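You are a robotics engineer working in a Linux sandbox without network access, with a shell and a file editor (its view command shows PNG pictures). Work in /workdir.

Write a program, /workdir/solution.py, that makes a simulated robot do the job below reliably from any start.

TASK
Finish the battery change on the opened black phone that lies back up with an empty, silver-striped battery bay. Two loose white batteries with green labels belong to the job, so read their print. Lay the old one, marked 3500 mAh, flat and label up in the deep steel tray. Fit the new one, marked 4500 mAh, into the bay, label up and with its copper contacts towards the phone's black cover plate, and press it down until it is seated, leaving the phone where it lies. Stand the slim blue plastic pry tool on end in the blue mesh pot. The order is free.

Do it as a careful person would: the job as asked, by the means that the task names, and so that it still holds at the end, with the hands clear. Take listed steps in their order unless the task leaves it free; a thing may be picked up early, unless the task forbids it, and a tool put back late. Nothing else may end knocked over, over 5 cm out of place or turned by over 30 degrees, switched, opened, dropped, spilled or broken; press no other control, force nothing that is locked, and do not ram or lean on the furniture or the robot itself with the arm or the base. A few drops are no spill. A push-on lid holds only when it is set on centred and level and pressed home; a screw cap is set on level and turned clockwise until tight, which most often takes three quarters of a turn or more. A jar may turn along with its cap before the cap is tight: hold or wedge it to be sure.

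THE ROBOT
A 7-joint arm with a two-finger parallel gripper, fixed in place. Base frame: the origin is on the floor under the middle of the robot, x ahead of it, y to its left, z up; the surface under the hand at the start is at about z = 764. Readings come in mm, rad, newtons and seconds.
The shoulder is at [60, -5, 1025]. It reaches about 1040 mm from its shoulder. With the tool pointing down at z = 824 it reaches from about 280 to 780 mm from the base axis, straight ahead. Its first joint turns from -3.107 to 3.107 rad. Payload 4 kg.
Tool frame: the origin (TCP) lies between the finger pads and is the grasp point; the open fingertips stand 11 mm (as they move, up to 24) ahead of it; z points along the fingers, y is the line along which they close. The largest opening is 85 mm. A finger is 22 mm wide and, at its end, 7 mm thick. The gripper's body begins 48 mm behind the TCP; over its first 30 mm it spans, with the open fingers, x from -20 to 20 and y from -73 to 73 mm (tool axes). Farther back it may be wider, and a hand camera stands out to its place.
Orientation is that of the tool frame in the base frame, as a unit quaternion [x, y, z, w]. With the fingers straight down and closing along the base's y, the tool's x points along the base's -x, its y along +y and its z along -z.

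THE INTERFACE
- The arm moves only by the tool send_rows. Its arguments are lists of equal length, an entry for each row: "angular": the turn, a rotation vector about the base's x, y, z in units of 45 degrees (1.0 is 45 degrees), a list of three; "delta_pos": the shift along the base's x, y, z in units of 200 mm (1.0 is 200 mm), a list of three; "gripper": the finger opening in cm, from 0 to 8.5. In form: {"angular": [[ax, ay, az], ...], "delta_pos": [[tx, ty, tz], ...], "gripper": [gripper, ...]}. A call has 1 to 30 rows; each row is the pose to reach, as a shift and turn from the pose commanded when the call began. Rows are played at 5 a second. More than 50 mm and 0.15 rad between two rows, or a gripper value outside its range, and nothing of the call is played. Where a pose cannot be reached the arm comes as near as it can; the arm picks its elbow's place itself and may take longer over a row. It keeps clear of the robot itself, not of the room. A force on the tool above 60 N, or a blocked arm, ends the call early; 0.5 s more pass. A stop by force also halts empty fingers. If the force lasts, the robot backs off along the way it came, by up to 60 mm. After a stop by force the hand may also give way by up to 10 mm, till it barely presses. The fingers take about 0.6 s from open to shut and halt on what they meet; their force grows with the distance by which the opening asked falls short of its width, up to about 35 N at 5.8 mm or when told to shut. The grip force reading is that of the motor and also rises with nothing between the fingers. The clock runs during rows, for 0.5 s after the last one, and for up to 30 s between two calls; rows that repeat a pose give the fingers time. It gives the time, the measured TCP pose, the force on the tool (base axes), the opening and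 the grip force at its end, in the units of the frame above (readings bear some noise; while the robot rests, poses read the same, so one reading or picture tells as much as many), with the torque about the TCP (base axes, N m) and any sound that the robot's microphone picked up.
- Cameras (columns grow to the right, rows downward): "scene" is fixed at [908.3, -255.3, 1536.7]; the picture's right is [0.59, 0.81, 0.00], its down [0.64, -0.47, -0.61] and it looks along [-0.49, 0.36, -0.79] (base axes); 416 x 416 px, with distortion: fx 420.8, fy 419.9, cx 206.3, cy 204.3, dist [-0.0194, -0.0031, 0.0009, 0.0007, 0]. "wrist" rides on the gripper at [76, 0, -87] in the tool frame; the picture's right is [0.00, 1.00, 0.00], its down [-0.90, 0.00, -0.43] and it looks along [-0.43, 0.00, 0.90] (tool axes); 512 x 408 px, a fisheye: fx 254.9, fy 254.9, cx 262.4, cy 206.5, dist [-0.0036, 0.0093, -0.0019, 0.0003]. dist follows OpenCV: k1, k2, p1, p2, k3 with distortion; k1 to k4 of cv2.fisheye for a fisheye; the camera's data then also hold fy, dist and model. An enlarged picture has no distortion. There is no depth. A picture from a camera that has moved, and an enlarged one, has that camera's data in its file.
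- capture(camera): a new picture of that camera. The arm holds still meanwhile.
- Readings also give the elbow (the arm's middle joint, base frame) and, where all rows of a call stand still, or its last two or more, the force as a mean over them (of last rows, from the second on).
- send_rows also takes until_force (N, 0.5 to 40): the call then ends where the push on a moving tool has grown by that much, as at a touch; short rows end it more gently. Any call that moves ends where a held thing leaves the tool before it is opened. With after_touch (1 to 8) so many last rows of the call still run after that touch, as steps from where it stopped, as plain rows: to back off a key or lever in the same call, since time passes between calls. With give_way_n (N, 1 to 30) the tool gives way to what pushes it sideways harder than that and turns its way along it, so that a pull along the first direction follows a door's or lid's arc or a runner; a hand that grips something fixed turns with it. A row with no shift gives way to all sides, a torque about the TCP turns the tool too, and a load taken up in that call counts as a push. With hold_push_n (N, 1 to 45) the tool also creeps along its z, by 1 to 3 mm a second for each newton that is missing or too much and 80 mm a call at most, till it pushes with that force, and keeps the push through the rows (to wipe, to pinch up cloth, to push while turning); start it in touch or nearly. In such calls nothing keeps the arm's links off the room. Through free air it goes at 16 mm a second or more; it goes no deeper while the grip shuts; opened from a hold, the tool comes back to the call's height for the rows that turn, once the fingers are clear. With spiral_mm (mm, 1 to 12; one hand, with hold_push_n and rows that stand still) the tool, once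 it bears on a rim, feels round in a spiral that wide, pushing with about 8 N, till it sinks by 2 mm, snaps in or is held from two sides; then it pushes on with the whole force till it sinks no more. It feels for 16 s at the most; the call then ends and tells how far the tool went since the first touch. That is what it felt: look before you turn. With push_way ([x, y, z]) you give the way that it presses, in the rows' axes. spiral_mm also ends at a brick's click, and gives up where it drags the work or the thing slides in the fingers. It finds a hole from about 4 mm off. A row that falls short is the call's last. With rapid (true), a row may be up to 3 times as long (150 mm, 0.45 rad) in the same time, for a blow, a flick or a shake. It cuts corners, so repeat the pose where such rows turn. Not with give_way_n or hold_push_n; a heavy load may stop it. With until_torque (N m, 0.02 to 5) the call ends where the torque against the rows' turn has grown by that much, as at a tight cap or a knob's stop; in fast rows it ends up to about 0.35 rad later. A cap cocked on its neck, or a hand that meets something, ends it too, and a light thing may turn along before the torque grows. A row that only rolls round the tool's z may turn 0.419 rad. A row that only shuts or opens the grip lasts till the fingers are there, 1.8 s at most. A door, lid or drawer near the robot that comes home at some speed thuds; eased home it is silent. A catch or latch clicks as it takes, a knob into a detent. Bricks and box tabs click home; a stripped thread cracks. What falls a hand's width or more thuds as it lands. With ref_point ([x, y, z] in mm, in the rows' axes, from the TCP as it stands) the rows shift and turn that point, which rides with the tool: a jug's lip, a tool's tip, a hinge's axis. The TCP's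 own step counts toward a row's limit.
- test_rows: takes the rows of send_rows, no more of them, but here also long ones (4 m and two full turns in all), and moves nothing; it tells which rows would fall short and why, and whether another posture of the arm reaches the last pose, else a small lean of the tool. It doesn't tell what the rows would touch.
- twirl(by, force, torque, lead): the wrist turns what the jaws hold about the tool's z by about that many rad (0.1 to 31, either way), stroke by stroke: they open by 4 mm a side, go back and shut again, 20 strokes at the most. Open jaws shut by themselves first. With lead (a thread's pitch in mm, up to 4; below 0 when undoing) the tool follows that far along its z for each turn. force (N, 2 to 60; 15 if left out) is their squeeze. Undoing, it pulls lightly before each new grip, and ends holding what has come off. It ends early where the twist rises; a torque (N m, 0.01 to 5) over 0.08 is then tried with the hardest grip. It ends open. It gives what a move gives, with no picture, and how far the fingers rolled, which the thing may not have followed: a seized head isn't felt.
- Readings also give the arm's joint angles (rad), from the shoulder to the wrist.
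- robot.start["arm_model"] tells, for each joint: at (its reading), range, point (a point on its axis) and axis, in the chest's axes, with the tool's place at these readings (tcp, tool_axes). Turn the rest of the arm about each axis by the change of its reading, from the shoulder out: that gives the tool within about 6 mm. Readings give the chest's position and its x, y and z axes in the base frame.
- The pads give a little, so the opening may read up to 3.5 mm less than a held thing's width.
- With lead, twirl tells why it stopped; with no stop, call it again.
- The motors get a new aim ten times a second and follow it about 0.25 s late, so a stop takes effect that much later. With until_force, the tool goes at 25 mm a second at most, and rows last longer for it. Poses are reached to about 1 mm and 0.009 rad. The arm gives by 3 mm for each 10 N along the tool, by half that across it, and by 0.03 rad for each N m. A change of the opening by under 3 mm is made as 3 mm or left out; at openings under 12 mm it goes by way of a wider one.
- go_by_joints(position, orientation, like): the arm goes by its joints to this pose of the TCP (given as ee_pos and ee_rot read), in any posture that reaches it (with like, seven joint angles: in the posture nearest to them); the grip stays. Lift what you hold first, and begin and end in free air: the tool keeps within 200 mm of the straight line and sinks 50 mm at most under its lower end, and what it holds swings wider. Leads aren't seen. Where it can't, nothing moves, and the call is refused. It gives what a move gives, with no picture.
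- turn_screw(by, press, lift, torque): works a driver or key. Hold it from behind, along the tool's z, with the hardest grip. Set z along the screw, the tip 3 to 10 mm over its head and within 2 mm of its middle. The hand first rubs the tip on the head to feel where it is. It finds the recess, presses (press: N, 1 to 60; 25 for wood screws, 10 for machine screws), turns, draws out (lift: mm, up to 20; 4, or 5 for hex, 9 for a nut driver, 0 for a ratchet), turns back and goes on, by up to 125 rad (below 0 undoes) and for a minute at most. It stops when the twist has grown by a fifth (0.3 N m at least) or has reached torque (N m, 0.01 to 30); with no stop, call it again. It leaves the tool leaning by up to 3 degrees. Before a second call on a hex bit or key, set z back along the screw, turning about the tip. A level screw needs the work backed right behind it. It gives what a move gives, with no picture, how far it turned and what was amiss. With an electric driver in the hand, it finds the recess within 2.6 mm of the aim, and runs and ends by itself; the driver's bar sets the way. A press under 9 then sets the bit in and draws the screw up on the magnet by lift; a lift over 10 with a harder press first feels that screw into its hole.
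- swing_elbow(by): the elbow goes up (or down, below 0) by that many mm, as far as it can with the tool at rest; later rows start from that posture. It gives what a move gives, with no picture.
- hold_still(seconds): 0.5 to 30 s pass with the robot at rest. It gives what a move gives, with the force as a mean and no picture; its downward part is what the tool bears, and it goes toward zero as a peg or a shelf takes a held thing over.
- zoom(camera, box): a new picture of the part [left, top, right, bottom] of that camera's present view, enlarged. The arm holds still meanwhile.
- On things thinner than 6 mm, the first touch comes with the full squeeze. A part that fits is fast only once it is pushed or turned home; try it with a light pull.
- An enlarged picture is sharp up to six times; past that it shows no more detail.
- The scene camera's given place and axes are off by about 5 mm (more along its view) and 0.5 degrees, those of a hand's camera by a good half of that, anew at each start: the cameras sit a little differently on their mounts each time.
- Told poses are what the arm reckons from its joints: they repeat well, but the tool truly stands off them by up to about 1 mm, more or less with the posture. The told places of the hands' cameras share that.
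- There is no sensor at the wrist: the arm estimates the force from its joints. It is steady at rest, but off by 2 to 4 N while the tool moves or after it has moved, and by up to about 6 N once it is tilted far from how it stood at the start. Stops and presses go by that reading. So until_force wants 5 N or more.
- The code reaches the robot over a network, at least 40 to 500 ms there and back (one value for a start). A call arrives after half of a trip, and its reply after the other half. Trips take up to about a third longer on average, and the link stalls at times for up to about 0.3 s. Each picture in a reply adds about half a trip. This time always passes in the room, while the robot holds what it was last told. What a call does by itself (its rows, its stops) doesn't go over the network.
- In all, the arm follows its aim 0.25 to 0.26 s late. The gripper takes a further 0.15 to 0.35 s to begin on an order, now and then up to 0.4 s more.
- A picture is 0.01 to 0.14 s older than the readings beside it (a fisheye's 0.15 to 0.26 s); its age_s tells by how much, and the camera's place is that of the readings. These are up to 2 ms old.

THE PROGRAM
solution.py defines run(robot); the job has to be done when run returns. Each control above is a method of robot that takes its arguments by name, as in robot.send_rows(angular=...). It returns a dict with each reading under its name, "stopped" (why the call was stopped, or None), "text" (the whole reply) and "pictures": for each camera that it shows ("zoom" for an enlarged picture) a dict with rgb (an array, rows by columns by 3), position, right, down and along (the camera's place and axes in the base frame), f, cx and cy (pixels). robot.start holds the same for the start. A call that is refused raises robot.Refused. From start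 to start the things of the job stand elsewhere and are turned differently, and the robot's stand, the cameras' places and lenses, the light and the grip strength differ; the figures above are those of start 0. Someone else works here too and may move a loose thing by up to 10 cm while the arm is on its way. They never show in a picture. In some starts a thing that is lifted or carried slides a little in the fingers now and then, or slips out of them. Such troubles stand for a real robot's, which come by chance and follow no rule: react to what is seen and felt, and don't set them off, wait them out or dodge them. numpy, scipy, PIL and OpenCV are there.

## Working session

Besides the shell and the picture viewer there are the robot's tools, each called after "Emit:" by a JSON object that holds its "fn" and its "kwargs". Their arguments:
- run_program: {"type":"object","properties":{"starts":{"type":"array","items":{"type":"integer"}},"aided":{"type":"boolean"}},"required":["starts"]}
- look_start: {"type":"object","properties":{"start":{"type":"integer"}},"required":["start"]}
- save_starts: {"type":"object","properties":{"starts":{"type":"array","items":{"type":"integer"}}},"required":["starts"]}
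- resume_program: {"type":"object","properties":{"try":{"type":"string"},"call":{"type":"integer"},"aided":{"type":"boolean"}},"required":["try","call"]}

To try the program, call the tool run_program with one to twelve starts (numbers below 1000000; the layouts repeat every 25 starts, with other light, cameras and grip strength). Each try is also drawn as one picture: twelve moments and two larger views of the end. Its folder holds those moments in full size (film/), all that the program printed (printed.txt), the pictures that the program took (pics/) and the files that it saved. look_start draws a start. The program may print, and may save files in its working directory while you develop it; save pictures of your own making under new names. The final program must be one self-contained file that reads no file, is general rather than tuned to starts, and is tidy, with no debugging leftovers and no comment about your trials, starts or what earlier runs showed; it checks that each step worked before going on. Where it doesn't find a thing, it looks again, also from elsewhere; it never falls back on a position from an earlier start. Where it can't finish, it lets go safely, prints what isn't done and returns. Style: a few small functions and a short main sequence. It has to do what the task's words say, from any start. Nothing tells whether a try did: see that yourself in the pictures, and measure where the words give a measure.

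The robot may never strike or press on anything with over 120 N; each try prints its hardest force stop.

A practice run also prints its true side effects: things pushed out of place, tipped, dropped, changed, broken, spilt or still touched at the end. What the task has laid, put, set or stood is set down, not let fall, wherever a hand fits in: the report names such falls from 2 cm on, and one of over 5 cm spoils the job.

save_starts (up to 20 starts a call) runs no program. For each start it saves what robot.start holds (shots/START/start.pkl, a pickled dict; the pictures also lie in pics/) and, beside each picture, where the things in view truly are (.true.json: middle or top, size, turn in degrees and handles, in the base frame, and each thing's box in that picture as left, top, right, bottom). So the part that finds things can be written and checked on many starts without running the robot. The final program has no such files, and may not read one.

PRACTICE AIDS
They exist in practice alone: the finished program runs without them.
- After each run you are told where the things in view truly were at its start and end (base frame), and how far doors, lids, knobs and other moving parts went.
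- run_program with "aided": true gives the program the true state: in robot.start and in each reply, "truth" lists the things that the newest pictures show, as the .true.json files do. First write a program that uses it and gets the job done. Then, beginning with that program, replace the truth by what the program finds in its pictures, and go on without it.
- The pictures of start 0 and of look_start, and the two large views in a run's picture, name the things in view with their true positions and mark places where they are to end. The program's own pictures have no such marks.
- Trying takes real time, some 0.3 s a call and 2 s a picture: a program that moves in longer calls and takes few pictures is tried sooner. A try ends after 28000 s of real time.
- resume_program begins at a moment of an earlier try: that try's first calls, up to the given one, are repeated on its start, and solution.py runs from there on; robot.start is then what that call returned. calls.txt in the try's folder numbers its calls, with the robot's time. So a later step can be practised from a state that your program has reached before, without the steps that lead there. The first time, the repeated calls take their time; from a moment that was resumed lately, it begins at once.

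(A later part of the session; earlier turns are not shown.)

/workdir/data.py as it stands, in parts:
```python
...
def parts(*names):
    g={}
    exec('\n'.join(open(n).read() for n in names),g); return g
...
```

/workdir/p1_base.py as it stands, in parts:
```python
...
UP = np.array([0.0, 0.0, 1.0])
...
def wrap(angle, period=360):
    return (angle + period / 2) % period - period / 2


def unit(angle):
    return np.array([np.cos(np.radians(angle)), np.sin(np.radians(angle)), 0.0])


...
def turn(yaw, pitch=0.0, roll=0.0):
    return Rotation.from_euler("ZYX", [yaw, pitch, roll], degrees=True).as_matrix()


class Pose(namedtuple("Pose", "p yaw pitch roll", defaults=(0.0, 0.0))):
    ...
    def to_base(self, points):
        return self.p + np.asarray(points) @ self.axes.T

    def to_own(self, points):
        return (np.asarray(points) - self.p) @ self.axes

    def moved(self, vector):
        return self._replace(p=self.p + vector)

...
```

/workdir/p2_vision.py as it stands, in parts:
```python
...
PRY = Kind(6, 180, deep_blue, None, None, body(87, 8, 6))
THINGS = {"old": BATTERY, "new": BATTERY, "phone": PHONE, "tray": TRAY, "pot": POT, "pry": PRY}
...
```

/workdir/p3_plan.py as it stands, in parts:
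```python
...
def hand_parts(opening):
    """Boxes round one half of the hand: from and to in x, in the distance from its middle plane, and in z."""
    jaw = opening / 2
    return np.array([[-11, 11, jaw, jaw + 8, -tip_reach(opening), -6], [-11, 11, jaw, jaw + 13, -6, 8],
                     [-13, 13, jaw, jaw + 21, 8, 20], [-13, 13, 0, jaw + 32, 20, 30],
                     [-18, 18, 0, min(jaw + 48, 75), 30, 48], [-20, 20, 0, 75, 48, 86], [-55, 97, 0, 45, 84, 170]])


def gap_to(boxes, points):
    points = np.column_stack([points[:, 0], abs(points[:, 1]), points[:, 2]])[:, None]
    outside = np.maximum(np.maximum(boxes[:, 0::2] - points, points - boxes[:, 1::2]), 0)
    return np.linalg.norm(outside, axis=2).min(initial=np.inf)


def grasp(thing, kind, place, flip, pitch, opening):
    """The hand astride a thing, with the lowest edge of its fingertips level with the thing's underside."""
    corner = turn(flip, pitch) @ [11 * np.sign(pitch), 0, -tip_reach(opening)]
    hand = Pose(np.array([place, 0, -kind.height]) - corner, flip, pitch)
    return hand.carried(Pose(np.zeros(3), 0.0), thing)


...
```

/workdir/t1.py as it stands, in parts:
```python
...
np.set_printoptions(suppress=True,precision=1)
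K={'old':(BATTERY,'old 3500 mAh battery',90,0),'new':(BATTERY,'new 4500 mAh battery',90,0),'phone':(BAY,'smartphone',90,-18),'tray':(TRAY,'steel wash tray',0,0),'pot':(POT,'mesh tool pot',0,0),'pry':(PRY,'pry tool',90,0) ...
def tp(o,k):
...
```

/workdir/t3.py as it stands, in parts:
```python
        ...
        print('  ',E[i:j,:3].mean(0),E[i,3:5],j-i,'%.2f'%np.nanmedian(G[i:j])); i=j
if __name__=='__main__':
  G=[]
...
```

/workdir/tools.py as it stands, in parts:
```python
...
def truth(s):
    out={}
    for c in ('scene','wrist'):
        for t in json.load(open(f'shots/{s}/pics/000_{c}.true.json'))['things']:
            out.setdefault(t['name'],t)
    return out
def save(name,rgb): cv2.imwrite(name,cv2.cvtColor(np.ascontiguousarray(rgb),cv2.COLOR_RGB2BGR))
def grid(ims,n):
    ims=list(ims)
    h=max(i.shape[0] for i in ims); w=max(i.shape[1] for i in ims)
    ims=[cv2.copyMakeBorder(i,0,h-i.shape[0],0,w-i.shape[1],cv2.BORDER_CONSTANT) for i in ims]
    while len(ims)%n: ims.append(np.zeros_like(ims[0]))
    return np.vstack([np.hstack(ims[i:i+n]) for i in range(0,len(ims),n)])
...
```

```bash
cd /workdir && cat p4_task.py; cat ed.py pv.py
```

```text
# ---------------------------------------------------------------- picking, carrying and setting down

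JAWS = {"old": 68.0, "new": 68.0, "pry": 17.0}      # the opening with which a thing is approached and let go


def calibrate(bench):
    """Find how the camera sits on the hand, from the phone as it is seen from three sides."""
    arm, phone = bench.arm, bench.locate("phone")
    places, terms = [], []
    for side, pitch in (0, 0), (-60, -20), (-120, 0):
        hand = Pose(phone.p, bearing(phone.p) + side, pitch)
        arm.go(hand.moved(hand.axes @ [-20, 0, 125]), rest=2)
        places.append(bench.confirm("phone", BAY).p)
        terms.append(np.hstack([np.eye(3), arm.hand.axes]))
    solution, misfit = np.linalg.lstsq(np.vstack(terms), np.hstack(places), rcond=None)[:2]
    require(misfit[0] < 2, "the phone was moved while it was being measured")
    arm.camera_error += solution[3:]
    bench.poses["phone"] = bench.poses["phone"]._replace(p=solution[:3])


def choose_grasp(bench, name, options):
    """Of (cost, hand) options, the best that is clear of the neighbours and within reach."""
    underside, ranked = bench.poses[name].p[2] - THINGS[name].height, []
    for cost, hand in options:
        room = bench.clearance(along([overhead(hand, TRAVEL), hand]), JAWS[name], name, underside + 1.5)
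        if room > 1.5:
            ranked.append((cost + 12 / room + 4 * (abs(wrist_turn(hand)) > 165), hand))
    for _, hand in sorted(ranked, key=lambda option: option[0]):
        if bench.arm.reaches([overhead(hand, TRAVEL), hand.moved(30 * UP), hand.moved(-5 * UP)]):
            return hand
    raise Trouble(f"there is no room to take hold of {name}")


def pick(bench, name, hand):
    """Come down astride a thing until the fingertips touch, grip it and lift it clear."""
    arm, kind, planned = bench.arm, THINGS[name], levelled(bench.poses[name])
    arm.opening = JAWS[name]
    arm.go(overhead(hand, TRAVEL))
    arm.go(hand.moved(30 * UP), rest=2)
    pose = levelled(bench.confirm(name))
    arm.settle(hand.carried(planned, pose).moved(7 * UP))
    require(arm.touch(18), f"the fingers met nothing beside {name}")
    require(flat_length(bench.confirm(name).p - pose.p) < 4, f"{name} has been moved")
    if kind is PRY:
        lowest = arm.hand.to_base([[x, 0, -tip_reach(JAWS[name])] for x in (-11, 11)])[:, 2].min()
        pose = pose._replace(p=at_height(pose.p, lowest + kind.height))
    arm.rise(-2)
    arm.set_opening(0)
    require(abs(arm.width - 2 * kind.body[:, 1].max()) < 3, f"the fingers missed {name}")
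    bench.load = Load(arm, name, pose)
    arm.rise(7, step=1.5)
    arm.rise(13, step=5, rest=2)
    bench.load.measure()


def way_to(bench, hand):
    """Stops on the lowest way to a pose on which hand and load clear everything."""
    start = bench.arm.hand
    for z in max(start.p[2], hand.p[2]) + np.arange(0, 200, 15):
        stops = [overhead(start, z), overhead(hand, z)]
        if bench.clearance(along(stops, 20), bench.load.width, bench.load.name) > 10:
            break
    return stops + [hand]


def bring(bench, name, kind, standoff):
    """Carry the load to where the camera sees its destination, and follow that if it has been moved."""
    for _ in range(2):
        for stop in way_to(bench, standoff(bench.poses[name])):
            bench.arm.go(stop, step=25, rest=2)
        try:
            return bench.confirm(name, kind)
        except Trouble:
            bench.locate(name)
    raise Trouble(f"{name} could not be made out from close by")


def set_down(bench, target, height):
    """Lower the load onto a pose from this height above it, by touch, and let go."""
    arm, load = bench.arm, bench.load
    for stop in way_to(bench, load.hand_for(target).moved(height * UP)):
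        arm.go(stop, step=20)
    load.measure()
    arm.go(load.hand_for(target).moved(height * UP))
    arm.go(load.hand_for(target).moved(8 * UP), step=10, rest=2)
    load.measure()
    arm.settle(load.hand_for(target).moved(8 * UP))
    require(arm.touch(20), f"{load.name} met nothing to rest on")
    let_go(bench)


def let_go(bench):
    arm, load = bench.arm, bench.load
    bench.poses[load.name], bench.load = load.pose_with(arm.hand), None
    arm.set_opening(JAWS[load.name])
    arm.rise(10, step=4)
    withdraw(arm)


def withdraw(arm):
    arm.go(overhead(arm.hand, max(arm.hand.p[2] + 30, TRAVEL)), step=25)


def recover(bench):
    """After a trouble: put back what is still held and take the hand clear."""
    arm, load = bench.arm, bench.load
    if load and load.held:
        for stop in way_to(bench, load.hand.moved(20 * UP)):
            arm.go(stop, step=25)
        arm.touch(35)
        let_go(bench)
    elif load:
        bench.poses[load.name], bench.load = load.pose_with(arm.hand), None
        withdraw(arm)
    else:
        arm.set_opening(max(arm.opening, arm.width + 8) if arm.width < 77 else 85)
        withdraw(arm)


# ---------------------------------------------------------------- the batteries

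def pick_battery(bench, name, goal=None):
    """Grip across its width, near its middle, with the camera on the open side where that is possible."""
    battery, options = levelled(bench.poses[name]), []
    for place, flip, pitch in product((0, 8, -8, 16, -16, 24, -24), (0, 180), (0, 12, -12)):
        hand = grasp(battery, BATTERY, place, flip, pitch, JAWS[name])
        cost = abs(place) / 8 + abs(pitch) / 4 + (abs(wrap(hand.yaw - bench.front())) > 90)
        options.append((cost + 4 * bool(goal and abs(wrist_turn(hand.carried(battery, goal))) > 165), hand))
    pick(bench, name, choose_grasp(bench, name, options))


def behind(bench, target, height):
    """The hand held back from a battery's target, so that the camera sees past the battery."""
    hand = bench.load.hand_for(target)
    return hand.moved(height * UP - 68 * unit(hand.yaw))


def in_tray(bench, tray):
    """The old battery's pose on the tray's floor: crosswise, so that the fingers have room."""
    targets = [Pose(tray.p - 22 * UP, tray.yaw + side) for side in (90, -90)]
    return min(targets, key=lambda target: abs(wrist_turn(bench.load.hand_for(target))))


def old_is_laid(bench):
    battery = bench.locate("old")
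    tray = bench.poses.get("tray") or bench.locate("tray")
    corners = tray.to_own(battery.to_base(BATTERY.body))
    return battery.lean < 6 and np.all(np.abs(corners[:, :2]) < [62, 47]) and corners[:, 2].max() < -10


def lay_old(bench):
    pick_battery(bench, "old")
    tray = bring(bench, "tray", TRAY._replace(sure=0.45), lambda tray: behind(bench, in_tray(bench, tray), 75))
    set_down(bench, in_tray(bench, tray), 45)


def new_is_in_bay(bench):
    battery, bay = bench.poses["new"], bench.poses["phone"]
    corners = bay.to_own(battery.to_base(BATTERY.body))
    return np.all(np.abs(corners[:, :2]) < [41, 32]) and abs(wrap(battery.yaw - bay.yaw)) < 3


def new_is_seated(bench):
    bench.locate("new")
    require("phone" in bench.poses or bench.locate("phone"), "")
    return new_is_in_bay(bench) and "snap" in bench.arm.sounds


def press_home(bench):
    """Press on the battery's middle with shut fingers, harder step by step, until it snaps in."""
    arm, bay = bench.arm, bench.poses["phone"]
    hand = Pose(bay.p + tip_reach(0) * UP, bearing(bay.p))
    arm.opening = 0
    arm.go(overhead(hand, TRAVEL))
    arm.go(hand.moved(30 * UP), rest=2)
    require(flat_length(bench.confirm("new").p - bay.p) < 5, "the phone has been moved")
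    arm.go(hand.moved(8 * UP))
    require(arm.touch(18), "the fingers did not meet the battery")
    for _ in range(14):
        if "snap" in arm.sounds or arm.push[2] > 48:
            break
        arm.rise(-2.5, rest=2)
    arm.rise(30, step=8)
    withdraw(arm)


def fit_new(bench):
    if not new_is_in_bay(bench):
        pick_battery(bench, "new", bench.poses["phone"])
        bay = bring(bench, "phone", BAY, lambda bay: behind(bench, bay, 45))
        set_down(bench, bay.moved(4 * UP), 20)
        bench.locate("new")
        require(new_is_in_bay(bench), "the new battery did not drop into the bay")
    press_home(bench)


# ---------------------------------------------------------------- the pry tool

def pick_pry(bench):
    """Grip it near one end with the hand leaning back, so that it can be stood up without the hand lying flat."""
    pry, options = bench.poses["pry"], []
    for end, pitch in product((0, 180), (-30, -36, -24, -42)):
        hand = grasp(Pose(pry.p, pry.yaw + end), PRY, -36.5, 0, pitch, JAWS["pry"])
        off_front = abs(wrap(hand.yaw + 180 - bench.front()))
        if off_front < 115:
            options.append((off_front / 60 + abs(pitch + 32) / 6, hand))
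    pick(bench, "pry", choose_grasp(bench, "pry", options))


def in_pot(pot, side):
    """The pry tool's pose on the pot's floor, leaning a little towards the wall away from the hand."""
    foot = Pose(pot.to_base([0, 0, -POT.height]) - 8 * unit(side), side, 82)
    return foot.moved(foot.axes @ [-43.5, 0, 0])


def choose_side(bench, pot):
    """The side of the pot from which the hand stands the pry tool in: square to a wall, on the open side."""
    def cost(side):
        return abs(wrap(side - bench.front())) / 45 + abs(wrap(side - pot.yaw, 90)) / 15

    for side in sorted(pot.yaw + np.arange(0, 360, 15), key=cost):
        hand = bench.load.hand_for(in_pot(pot, side))
        if abs(wrap(side - bench.front())) < 100 and abs(wrist_turn(hand)) < 165 \
                and bench.arm.reaches(way_to(bench, hand.moved(100 * UP)) + [hand]):
            return side
    raise Trouble("the pot is out of reach")


def pry_stands(bench):
    pot = bench.locate("pot")
    view = bench.arm.look(pot.p, 75)
    for pose, length, _ in blue_bars(view, pot.p, 130):
        ends = pot.to_own(pose.to_base([[-length / 2, 0, 0], [length / 2, 0, 0]]))
        if np.abs(ends[:, :2]).max() < 36:
            return True
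    return False


def stand_pry(bench):
    bench.locate("pry")
    pick_pry(bench)
    side = choose_side(bench, bench.poses["pot"])
    pot = bring(bench, "pot", POT, lambda pot: bench.load.hand_for(in_pot(pot, side)).moved(100 * UP))
    set_down(bench, in_pot(pot, side), 100)


# ---------------------------------------------------------------- the job

JOBS = {"the new battery is not seated in the bay": (new_is_seated, fit_new),
        "the old battery does not lie in the tray": (old_is_laid, lay_old),
        "the pry tool does not stand in the pot": (pry_stands, stand_pry)}


def attempt(bench, step):
    """Run a step; after a trouble, leave the hand empty and clear."""
    try:
        return step(bench)
    except Trouble as trouble:
        print("trouble:", trouble)
    for _ in range(3):
        try:
            return recover(bench)
        except Trouble as trouble:
            print("trouble while getting clear:", trouble)


def work_on(is_done, do):
    def step(bench):
        if not is_done(bench):
            do(bench)
            require(is_done(bench), "it does not look done")
        return True
    return step


def run(robot):
    bench = Bench(Arm(robot))
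    bench.arm.go(overhead(bench.arm.hand, BENCH + 350))
    bench.search(THINGS)
    any(attempt(bench, lambda b: calibrate(b) or True) for _ in range(3))
    undone = list(JOBS)
    for _ in range(3):
        undone = [job for job in undone if not any(attempt(bench, work_on(*JOBS[job])) for _ in range(2))]
    print("\n".join("not done: " + job for job in undone) or "all done")
def sub(f,*pairs):
    s=open(f).read()
    for a,b in zip(pairs[::2],pairs[1::2]):
        assert s.count(a)==1,(f,s.count(a),a)
        s=s.replace(a,b)
    open(f,'w').write(s)
def cut(f,start,end,new):
    s=open(f).read(); a=s.index(start); b=s.index(end,a) if end else len(s)
    open(f,'w').write(s[:a]+new+s[b:])
import sys,glob
from tools import *
d=glob.glob(f'runs/{sys.argv[1]}*')[0]; names=sorted(glob.glob(d+'/pics/*zoom.png'))
sel=sys.argv[2:]
if sel and sel[0].startswith('-'): names=names[int(sel[0]):]
elif sel: names=[n for n in names if int(n.split('/')[-1][:3]) in map(int,sel)]
size=400 if len(names)<=8 else 260
ims=[cv2.putText(cv2.resize(rd(n),(size,size),interpolation=cv2.INTER_AREA),n.split('/')[-1][:3],(4,16),0,0.55,(255,255,0),2) for n in names]
save('view/a.png',grid(ims,min(len(ims),4 if size==400 else 6)))
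```

View /workdir/view/b.png

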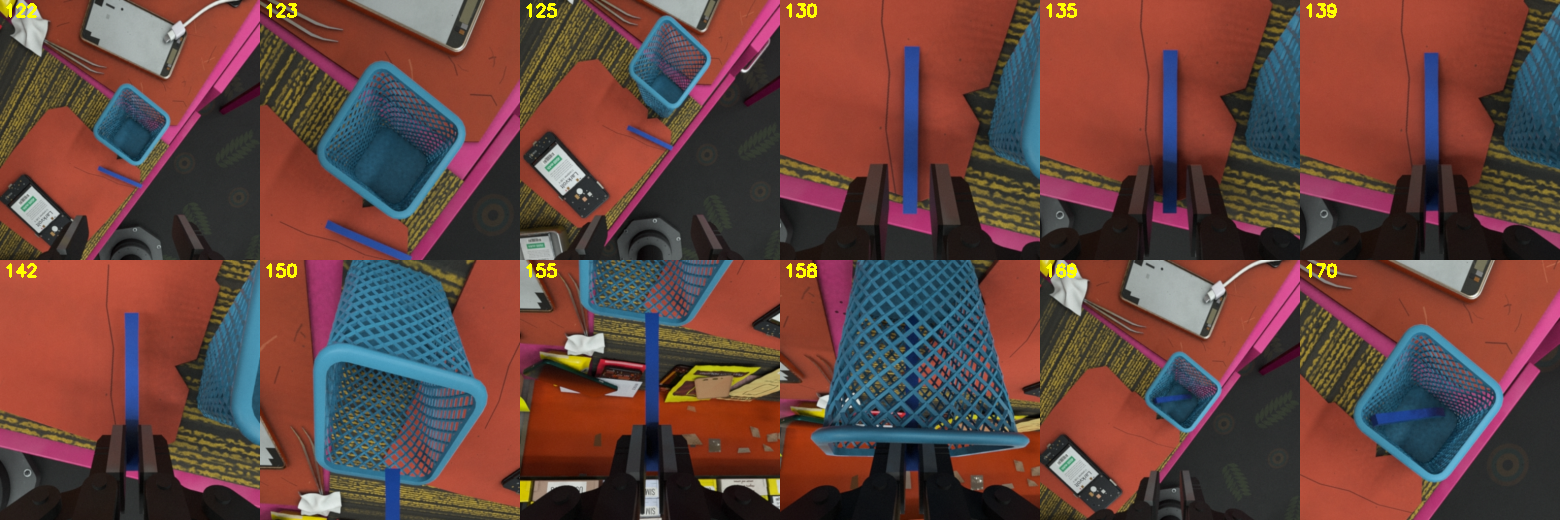

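View /workdir/view/a.png

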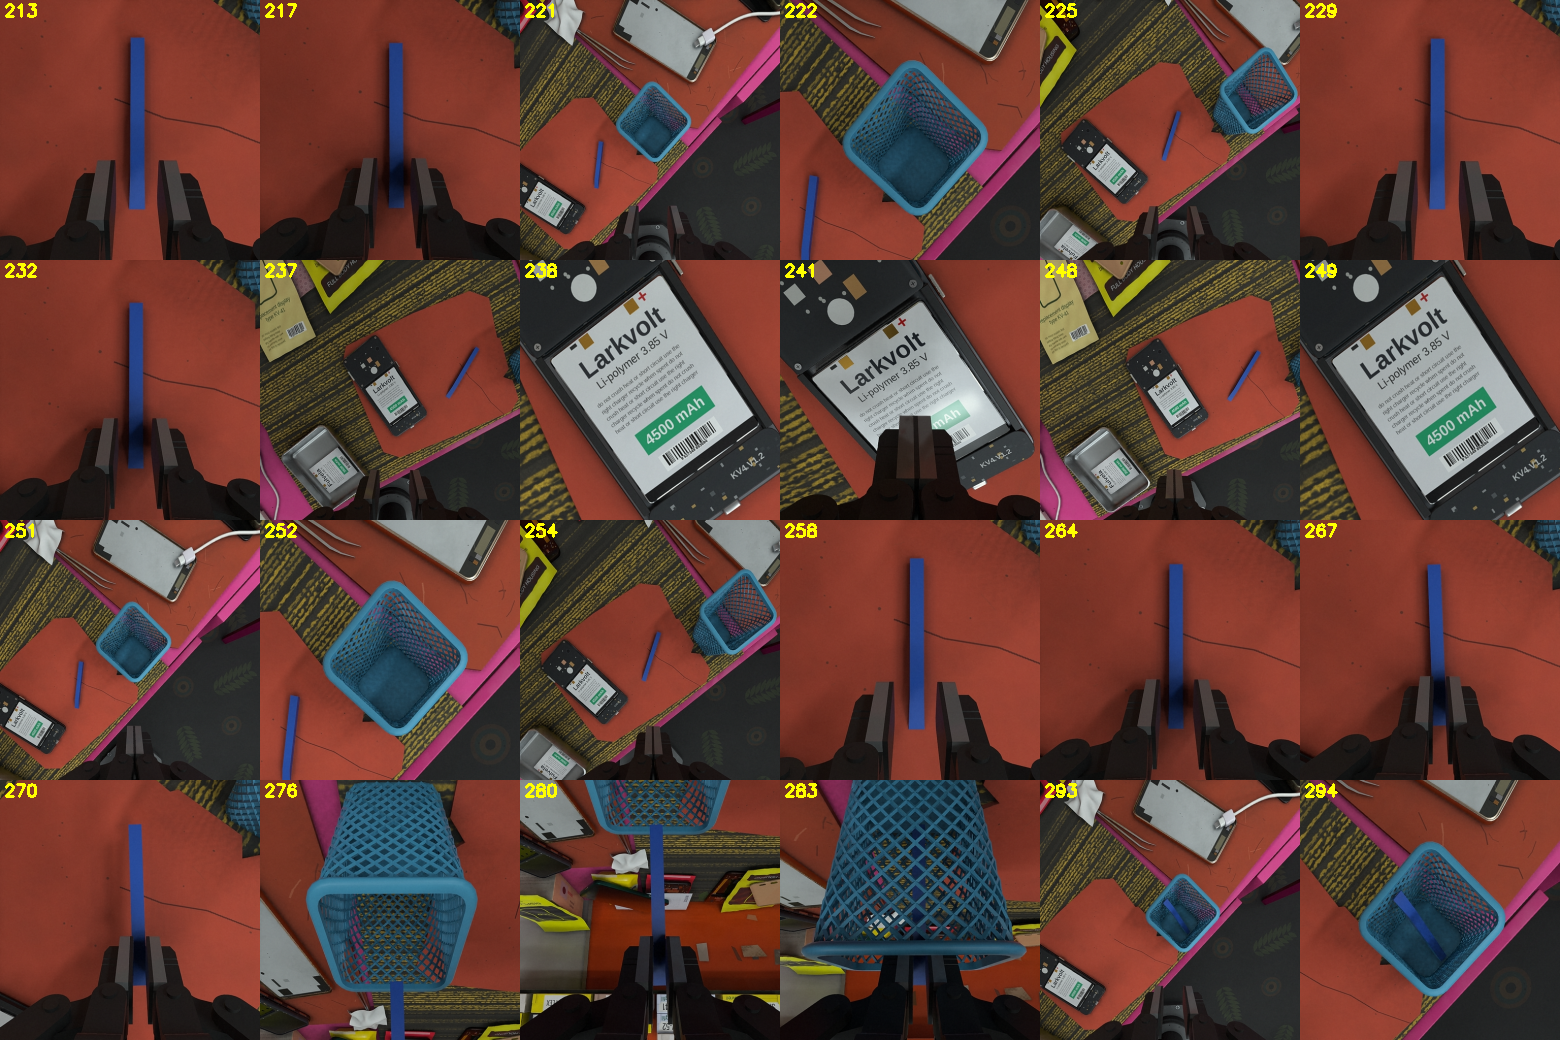

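```bash
cd /workdir && cat data.py tools.py | head -120; ls; ls shots | head -50; cat shots/0/pics/000_scene.true.json | head -c 2500
```

```text
import pickle,glob,numpy as np,cv2
from tools import save,grid,rd
def parts(*names):
    g={}
    exec('\n'.join(open(n).read() for n in names),g); return g
STARTS=(8,10,11,5,16,20,1,15)
def shots(tags,starts=STARTS):
    for s in starts:
        for o in pickle.load(open(f'runs/011_start{s}/out.pkl','rb')):
            if o['tag'] in tags: yield s,o
import pickle, json, numpy as np, cv2
def load(s):
    return pickle.load(open(f'shots/{s}/start.pkl','rb'))
def truth(s):
    out={}
    for c in ('scene','wrist'):
        for t in json.load(open(f'shots/{s}/pics/000_{c}.true.json'))['things']:
            out.setdefault(t['name'],t)
    return out
def save(name,rgb): cv2.imwrite(name,cv2.cvtColor(np.ascontiguousarray(rgb),cv2.COLOR_RGB2BGR))
def grid(ims,n):
    ims=list(ims)
    h=max(i.shape[0] for i in ims); w=max(i.shape[1] for i in ims)
    ims=[cv2.copyMakeBorder(i,0,h-i.shape[0],0,w-i.shape[1],cv2.BORDER_CONSTANT) for i in ims]
    while len(ims)%n: ims.append(np.zeros_like(ims[0]))
    return np.vstack([np.hstack(ims[i:i+n]) for i in range(0,len(ims),n)])
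def rd(f): return cv2.cvtColor(cv2.imread(f),cv2.COLOR_BGR2RGB)
def project(pic,P):
    P=np.asarray(P,float); d=P-np.asarray(pic['position'])
    x,y,z=d@np.asarray(pic['right']),d@np.asarray(pic['down']),d@np.asarray(pic['along'])
    k=pic.get('dist')
    if pic.get('model')=='fisheye':
        r=np.hypot(x,y)+1e-9; th=np.arctan2(r,z); t2=th*th
        s=th*(1+t2*(k[0]+t2*(k[1]+t2*(k[2]+t2*k[3]))))/r
        u,v=x*s,y*s
    else:
        z=np.maximum(z,1e-6); u,v=x/z,y/z
        if k is not None:
            r2=u*u+v*v; g=1+r2*(k[0]+r2*(k[1]+r2*k[4]))
            u,v=u*g+2*k[2]*u*v+k[3]*(r2+2*u*u),v*g+k[2]*(r2+2*v*v)+2*k[3]*u*v
    return np.stack([u*pic['f']+pic['cx'],v*pic.get('fy',pic['f'])+pic['cy']],-1)
def ortho(pic,c,yaw,w,h,res):
    """image up = direction yaw(deg); w,h mm; res px/mm"""
    a=np.radians(yaw); up=np.array([np.cos(a),np.sin(a),0]); rt=np.array([np.sin(a),-np.cos(a),0])
    nx,ny=int(w*res),int(h*res)
    X,Y=np.meshgrid((np.arange(nx)-(nx-1)/2)/res,(np.arange(ny)-(ny-1)/2)/res)
    P=np.asarray(c,float)+X[...,None]*rt-Y[...,None]*up
    uv=project(pic,P).astype(np.float32)
    return cv2.remap(pic['rgb'],uv[...,0],uv[...,1],cv2.INTER_CUBIC)
def loadpic(f):
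    d=json.load(open(f+'.json')); d['rgb']=rd(f+'.png'); return d
def ruler(im,res,step=10):
    im=im.copy(); h,w=im.shape[:2]
    for k in range(-30,31):
        x=int(round((w-1)/2+k*step*res)); y=int(round((h-1)/2-k*step*res))
        if 0<=x<w: cv2.line(im,(x,0),(x,12),(255,255,0),1); cv2.putText(im,str(k*step),(x-8,24),0,0.35,(255,255,0),1)
        if 0<=y<h: cv2.line(im,(0,y),(12,y),(255,255,0),1); cv2.putText(im,str(k*step),(14,y+3),0,0.35,(255,255,0),1)
    return im
build.sh
cam.pkl
collect.py
data.py
dbg.py
dev.py
ed.py
err.pkl
exp.py
final.py
old_p1_base.py
p1_base.py
p2_vision.py
p3_plan.py
p4_task.py
pics
pv.py
runs
shots
solution.py
start0
t1.py
t10.py
t2.py
t3.py
t4.py
t5.py
t6.py
t7.py
t8.py
t9.py
tools.py
v1.py
v2.py
view
0
1
10
11
12
13
14
15
16
17
18
19
2
20
21
22
23
24
25
26
27
28
29
3
30
31
32
33
34
35
36
37
38
39
4
5
6
7
8
9
{"time_s": 0.0, "things": [{"name": "old 3500 mAh battery", "centre": [580.0, 227.0, 766.0], "size": [60.0, 76.0, 4.0], "yaw": -45.0, "tilt": 0, "foot_top_z": [764.0, 768.0], "box": [271, 208, 305, 235]}, {"name": "inside of the steel wash tray", "top": [440.0, 171.0, 767.0], "size": [120.0, 90.0], "yaw": 88.0}, {"name": "smartphone", "centre": [579.0, 79.0, 770.0], "size": [73.0, 158.0, 7.0], "yaw": 123.0, "tilt": 0, "foot_top_z": [767.0, 774.0], "box": [198, 231, 277, 279]}, {"name": "pry tool", "centre": [628.0, -81.0, 770.0], "size": [8.0, 87.0, 6.0], "yaw": 148.0, "tilt": 0, "foot_top_z": [767.0, 773.0], "box": [167, 310, 212, 318]}, {"name": "blue tool pot", "top": [693.0, -113.0, 767.0], "size": [44.0, 44.0], "yaw": -45.0}, {"name": "steel wash tray", "centre": [440.0, 171.0, 779.0], "size": [130.0, 100.0, 30.0], "yaw": 88.0, "tilt": 0, "foot_top_z": [764.0, 794.0], "box": [198, 163, 264, 218]}, {"name": "heat button", "centre":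 [362.0, 322.0, 819.0], "handles": [[361.0, 321.0, 819.0]], "moves": "slides", "axis": [0.71, 0.71, 0.0], "now": -0.0, "shut_open": [0.0, 2.0]}, {"name": "earbud case lid", "centre": [464.0, 344.0, 779.0], "handles": [[444.0, 325.0, 778.0]], "moves": "turns", "axis": [-0.71, 0.71, 0.0], "pivot": [483.0, 363.0, 774.0], "now": -0.0, "shut_open": [0.0, 100.0], "box": [280, 157, 303, 173]}, {"name": "vacuum button", "centre": [364.0, 321.0, 792.0], "handles": [[362.0, 319.0, 792.0]], "moves": "slides", "axis": [0.71, 0.71, 0.0], "now": -0.0, "shut_open": [0.0, 2.0]}, {"name": "usb plug", "centre": [432.0, 323.0, 767.0], "size": [12.0, 6.0, 19.0], "yaw": -57.0, "tilt": 90, "foot_top_z": [764.0, 771.0], "box": [269, 161, 280, 167]}, {"name": "jar lid", "centre": [591.0, 399.0, 847.0], "size": [57.0, 57.0, 16.0], "yaw": -45.0, "tilt": 0, "foot_top_z": [839.0, 855.0], "box": [340, 155, 368, 178]}, {"name": "spare parts box", "centre": [698.0, 363.0, 1024.0], "size": [88.0, 118.0, 27.0], "yaw": -44.0, "tilt": 0, "foot_top_z": [1011.0, 1038.0], "box": [375, 117, 420, 162]}, {"name": "earbud case", "centre": [464.0, 344.0, 767.0], "size": [49.0, 56.0, 14.0], "yaw": -45.0, "tilt": 0, "foot_top_z": [760.0, 774.0], "box": [280, 167, 301, 176]}, {"name": "spare parts box", "centre": [628.0, 435.0, 1021.0], "size": [88.0, 118.0, 27.0], "yaw": -44.0, "tilt": 0, "foot_top_z": [1008.0, 1035.0], "box": [370, 85, 420, 125]}, {"name": "spare parts box", "centre": [701.0, 366.0, 997.0], "size": [88.0, 118.0, 27.0], "yaw": -44.0, "tilt": 0, "foot_to
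```

```bash
cd /workdir && cat > t11.py <<'EOF'
from tools import *
from data import parts
g=parts('p1_base.py','p2_vision.py','p3_plan.py','p4_task.py'); globals().update(g)
ims=[]
def T(s):
    t={}
    for k in (s,s+25):
        try:
            for n,v in truth(k).items(): t.setdefault(n,v)
        except Exception: pass
    return t
def poses(s):
    t=T(s); o={}
    for n,key,z in (('old','old 3500 mAh battery',2),('new','new 4500 mAh battery',2),('phone','smartphone',3.5),('pry','pry tool',3),('tray','steel wash tray',15)):
        v=t.get(key)
        if v: 
            p=Pose(np.array(v['centre'])+z*UP,v['yaw']+(0 if n=='tray' else 90))
            if n=='phone': p=p.moved(-17.5*unit(p.yaw))
            o[n]=p
    v=t.get('blue tool pot')
    if v: o['pot']=Pose(np.array(v['top'])+85*UP,v['yaw'])
    return o,t
if __name__=='__main__':
  for s in range(25):
    o,t=poses(s)
    im=np.full((300,380,3),255,np.uint8)
    R=turn(-45)
    def px(P):
        q=np.atleast_2d(P)@R.T; return np.c_[(-q[:,1]-50)*0.5+0,(720-q[:,0])*0.5].astype(np.int32)
    for n,v in t.items():
        if 'size' in v and 'centre' in v and v['centre'][2]<900:
            c=Pose(np.array(v['centre']),v['yaw']).to_base(np.array([[1,1,0],[1,-1,0],[-1,-1,0],[-1,1,0]])*np.array(v['size'])/2)
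            cv2.polylines(im,[px(c)],True,(170,170,170),1)
    for n,p in o.items():
        for q in px(p.to_base(THINGS[n].body)): cv2.circle(im,tuple(map(int,q)),0,dict(old=(255,0,0),new=(0,160,0),phone=(0,0,0),pry=(0,0,255),tray=(90,90,90),pot=(0,160,200))[n],-1)
    cv2.putText(im,str(s),(5,20),0,0.6,(0,0,0),2); cv2.rectangle(im,(0,0),(379,299),(0,0,0),1)
    ims.append(im[:,:])
    print(s,{n:(int(p.p[0]),int(p.p[1]),int(wrap(p.yaw))) for n,p in o.items()})
  save('view/a.png',grid(ims,5))
EOF
python t11.py | cut -c1-200
```

```text
0 {'old': (580, 227, 45), 'phone': (593, 88, -147), 'pry': (628, -81, -122), 'tray': (440, 171, 88), 'pot': (693, -113, -45)}
1 {'old': (580, 297, 45), 'phone': (641, 172, -150), 'pry': (652, 25, 44), 'tray': (435, 234, 142), 'pot': (693, -42, -45)}
2 {'old': (580, 297, 45), 'new': (712, 125, 45), 'phone': (575, 164, 51), 'pry': (645, 61, -13), 'tray': (424, 242, -128), 'pot': (693, -42, -45)}
3 {'old': (615, 262, 45), 'new': (747, 90, 45), 'phone': (616, 107, 45), 'pry': (637, 0, 52), 'tray': (460, 159, -46), 'pot': (728, -77, -45)}
4 {'old': (651, 297, 45), 'phone': (660, 186, -134), 'pry': (692, 71, 71), 'tray': (495, 269, 45), 'pot': (764, -42, -45)}
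5 {'old': (615, 262, 45), 'new': (747, 90, 45), 'phone': (616, 107, 45), 'pry': (713, 120, 35), 'tray': (468, 191, 33), 'pot': (728, -77, -45)}
6 {'old': (615, 333, 45), 'new': (747, 160, 45), 'phone': (632, 154, -139), 'pry': (682, 39, -118), 'tray': (456, 274, -62), 'pot': (728, -7, -45)}
7 {'old': (544, 191, 45), 'new': (676, 19, 45), 'phone': (546, 37, 45), 'pry': (589, -39, -103), 'tray': (387, 135, -78), 'pot': (658, -148, -45)}
8 {'old': (651, 368, 45), 'phone': (661, 190, 140), 'pry': (672, 74, 151), 'tray': (513, 298, 131), 'pot': (764, 28, -45)}
9 {'old': (580, 368, 45), 'new': (712, 196, 45), 'phone': (581, 214, 45), 'pry': (640, 132, 85), 'tray': (424, 294, -116), 'pot': (693, 29, -45)}
10 {'old': (438, 297, 45), 'phone': (439, 143, 45), 'pry': (495, 25, -124), 'pot': (552, -42, -45)}
11 {'old': (650, 227, 45), 'new': (782, 54, 45), 'phone': (673, 91, 40), 'pry': (699, -43, 95), 'tray': (483, 168, -122), 'pot': (755, -124, 136)}
12 {'old': (580, 226, 45), 'phone': (581, 72, 45), 'pry': (639, -51, 36), 'pot': (693, -113, -45)}
13 {'old': (615, 333, 45), 'phone': (629, 190, 42), 'pry': (640, 68, -116), 'tray': (459, 258, -82), 'pot': (728, -7, -45)}
14 {'old': (474, 333, 45), 'new': (605, 160, 45), 'phone': (459, 190, 42), 'pry': (517, 44, 51), 'tray': (302, 272, -115), 'pot': (587, -7, -45)}
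15 {'old': (580, 368, 45), 'new': (712, 196, 45), 'phone': (581, 214, 45), 'pry': (616, 86, -22), 'pot': (702, 38, -142)}
16 {'old': (580, 227, 45), 'phone': (625, 101, -145), 'pry': (674, 2, 133), 'pot': (693, -113, -45)}
17 {'old': (650, 297, 45), 'phone': (652, 143, 45), 'pry': (724, 87, -12), 'tray': (469, 243, -13), 'pot': (764, -42, -45)}
18 {'old': (544, 333, 45), 'new': (676, 160, 45), 'phone': (542, 199, -137), 'pry': (561, 115, -123), 'tray': (387, 250, 61), 'pot': (658, -7, -45)}
19 {'old': (580, 227, 45), 'phone': (581, 72, 45), 'pry': (606, -44, -80), 'pot': (693, -113, -45)}
20 {'old': (650, 227, 45), 'phone': (634, 44, 144), 'pry': (705, -60, 59), 'pot': (764, -113, -45)}
21 {'old': (615, 262, 45), 'new': (747, 89, 45), 'phone': (583, 112, -45), 'pry': (674, 144, -79), 'tray': (438, 204, -126)}
22 {'old': (474, 333, 45), 'new': (605, 160, 45), 'phone': (475, 178, 45), 'pry': (501, 105, 32), 'tray': (311, 263, 73), 'pot': (573, -22, -38)}
23 {'old': (474, 333, 45), 'new': (605, 160, 45), 'phone': (475, 178, 45), 'pry': (550, 87, 68), 'pot': (603, 11, 132)}
24 {'old': (580, 227, 45), 'phone': (577, 69, -122), 'pry': (670, -13, -2), 'pot': (693, -113, -45)}
```

View /workdir/view/a.png

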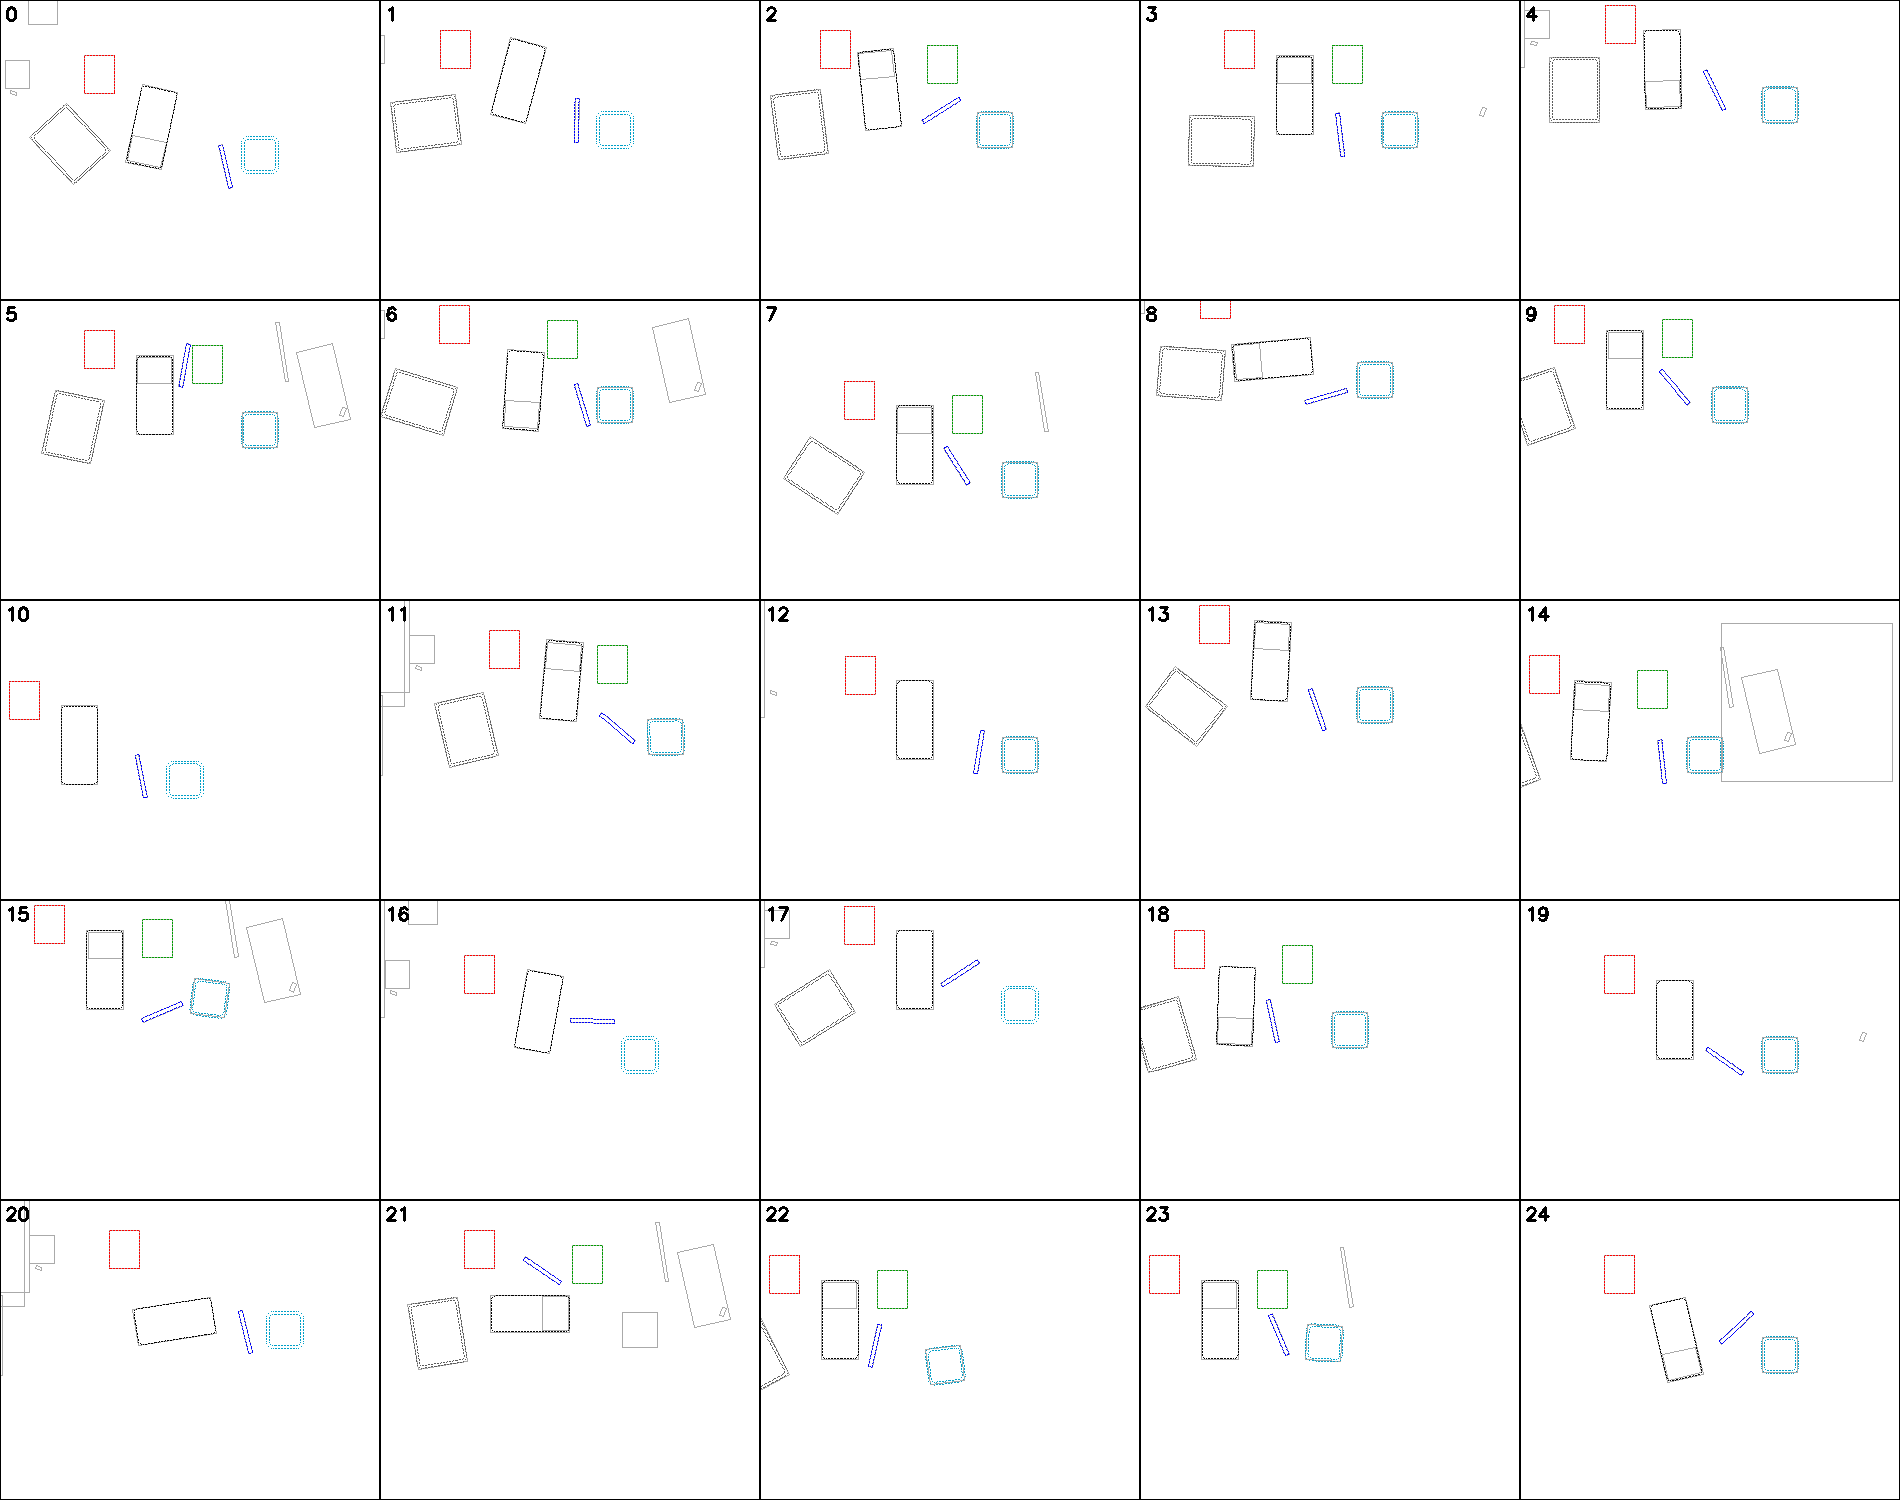

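```bash
cd /workdir && cat > t12.py <<'EOF'
from t11 import *
for s in range(25):
    o,t=poses(s)
    if 'pot' not in o: o['pot']=Pose(np.array([728,-77,852.]),-45)
    pry=o['pry']
    pts=np.vstack([o[n].to_base(THINGS[n].body) for n in ('pot','phone')]); pts=pts[pts[:,2]>768.5]
    line=f"{s:2d} "
    for end in 0,180:
        h=grasp(Pose(pry.p,pry.yaw+end),PRY,-36.5,0,-30,17)
        off=wrap(h.yaw+180-225)
        if abs(off)>120: continue
        line+=f" | off {off:4.0f}:"
        for pitch in -24,-30,-36,-42:
            h=grasp(Pose(pry.p,pry.yaw+end),PRY,-36.5,0,pitch,17)
            gs=[min(gap_to(b[None],h.moved(z*UP).to_own(pts)) for z in (0,10,20,40,60)) for b in hand_parts(17)]
            line+=f" {min(gs):4.0f}[{np.argmin(gs)}]"
    print(line)
EOF
python t12.py; grep -n "choose_grasp\|trouble\|locate pry\|locate pot" runs/014_start4/printed.txt | tail -12
```

```text
 0  | off   13:    5[4]   11[4]   16[0]   16[0]
 1  | off   -1:    0[3]    0[3]    0[4]    0[4]
 2  | off  -58:   32[2]   29[2]   26[2]   23[2]
 3  | off    7:    8[5]   14[5]   21[5]   27[5]
 4  | off   26:    0[5]    0[5]    0[5]    0[5]
 5  | off  -10:    0[0]    0[0]    0[0]    0[0]
 6  | off   17:    0[1]    0[1]    0[1]    0[1]
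 7  | off   32:    0[5]    0[4]    0[4]    0[4]
 8  | off  106:    0[4]    0[2]    0[2]    0[2] | off  -74:   35[0]   35[2]   34[4]   30[4]
 9  | off   40:    0[4]    0[4]    0[3]    0[3]
10  | off   11:    0[4]    0[4]    0[4]    0[4]
11  | off   50:    0[2]    0[2]    0[2]    0[2]
12  | off   -9:    1[4]    7[4]   12[4]   19[4]
13  | off   19:    0[5]    0[5]    0[5]    6[5]
14  | off    6:    3[4]    9[4]   15[4]   22[4]
15  | off  -67:   31[2]   28[2]   25[2]   22[2] | off  113:    0[2]    0[2]    0[1]    0[1]
16  | off   88:    0[3]    0[3]    0[3]    0[3] | off  -92:   28[1]   25[2]   22[2]   19[2]
17  | off  -57:   12[0]   10[1]    9[1]    7[1]
18  | off   12:   27[0]   27[0]   28[0]   29[0]
19  | off   55:    0[4]    0[3]    0[3]    0[3]
20  | off   14:    0[3]    0[3]    0[4]    4[4]
21  | off   56:   13[1]   12[1]   10[1]    7[6]
22  | off  -13:   12[0]   12[0]   12[0]   12[0]
23  | off   23:    0[3]    0[3]    0[3]    0[3]
24  | off  -47:   27[5]   32[2]   29[2]   26[2]
48:188 locate pot -> [763.4 -42.  849.2] 45.2 -0.0 0.0 
49:192 locate pry -> [691.5  72.7 773. ] 71.0 0.0 0.0 
50:trouble: there is no room to take hold of pry
52:198 locate pot -> [763.2 -41.8 849.6] 45.2 -0.0 0.0 
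53:202 locate pry -> [691.5  72.4 773. ] 71.2 0.0 0.0 
54:trouble: there is no room to take hold of pry
56:208 locate pot -> [763.2 -41.6 849.8] 45.2 -0.0 0.0 
57:212 locate pry -> [691.4  72.5 773. ] 71.2 0.0 0.0 
58:trouble: there is no room to take hold of pry
60:219 locate pot -> [763.1 -41.8 849.5] 45.2 -0.0 0.0 
61:223 locate pry -> [691.6  72.5 773. ] 71.0 0.0 0.0 
62:trouble: there is no room to take hold of pry
```

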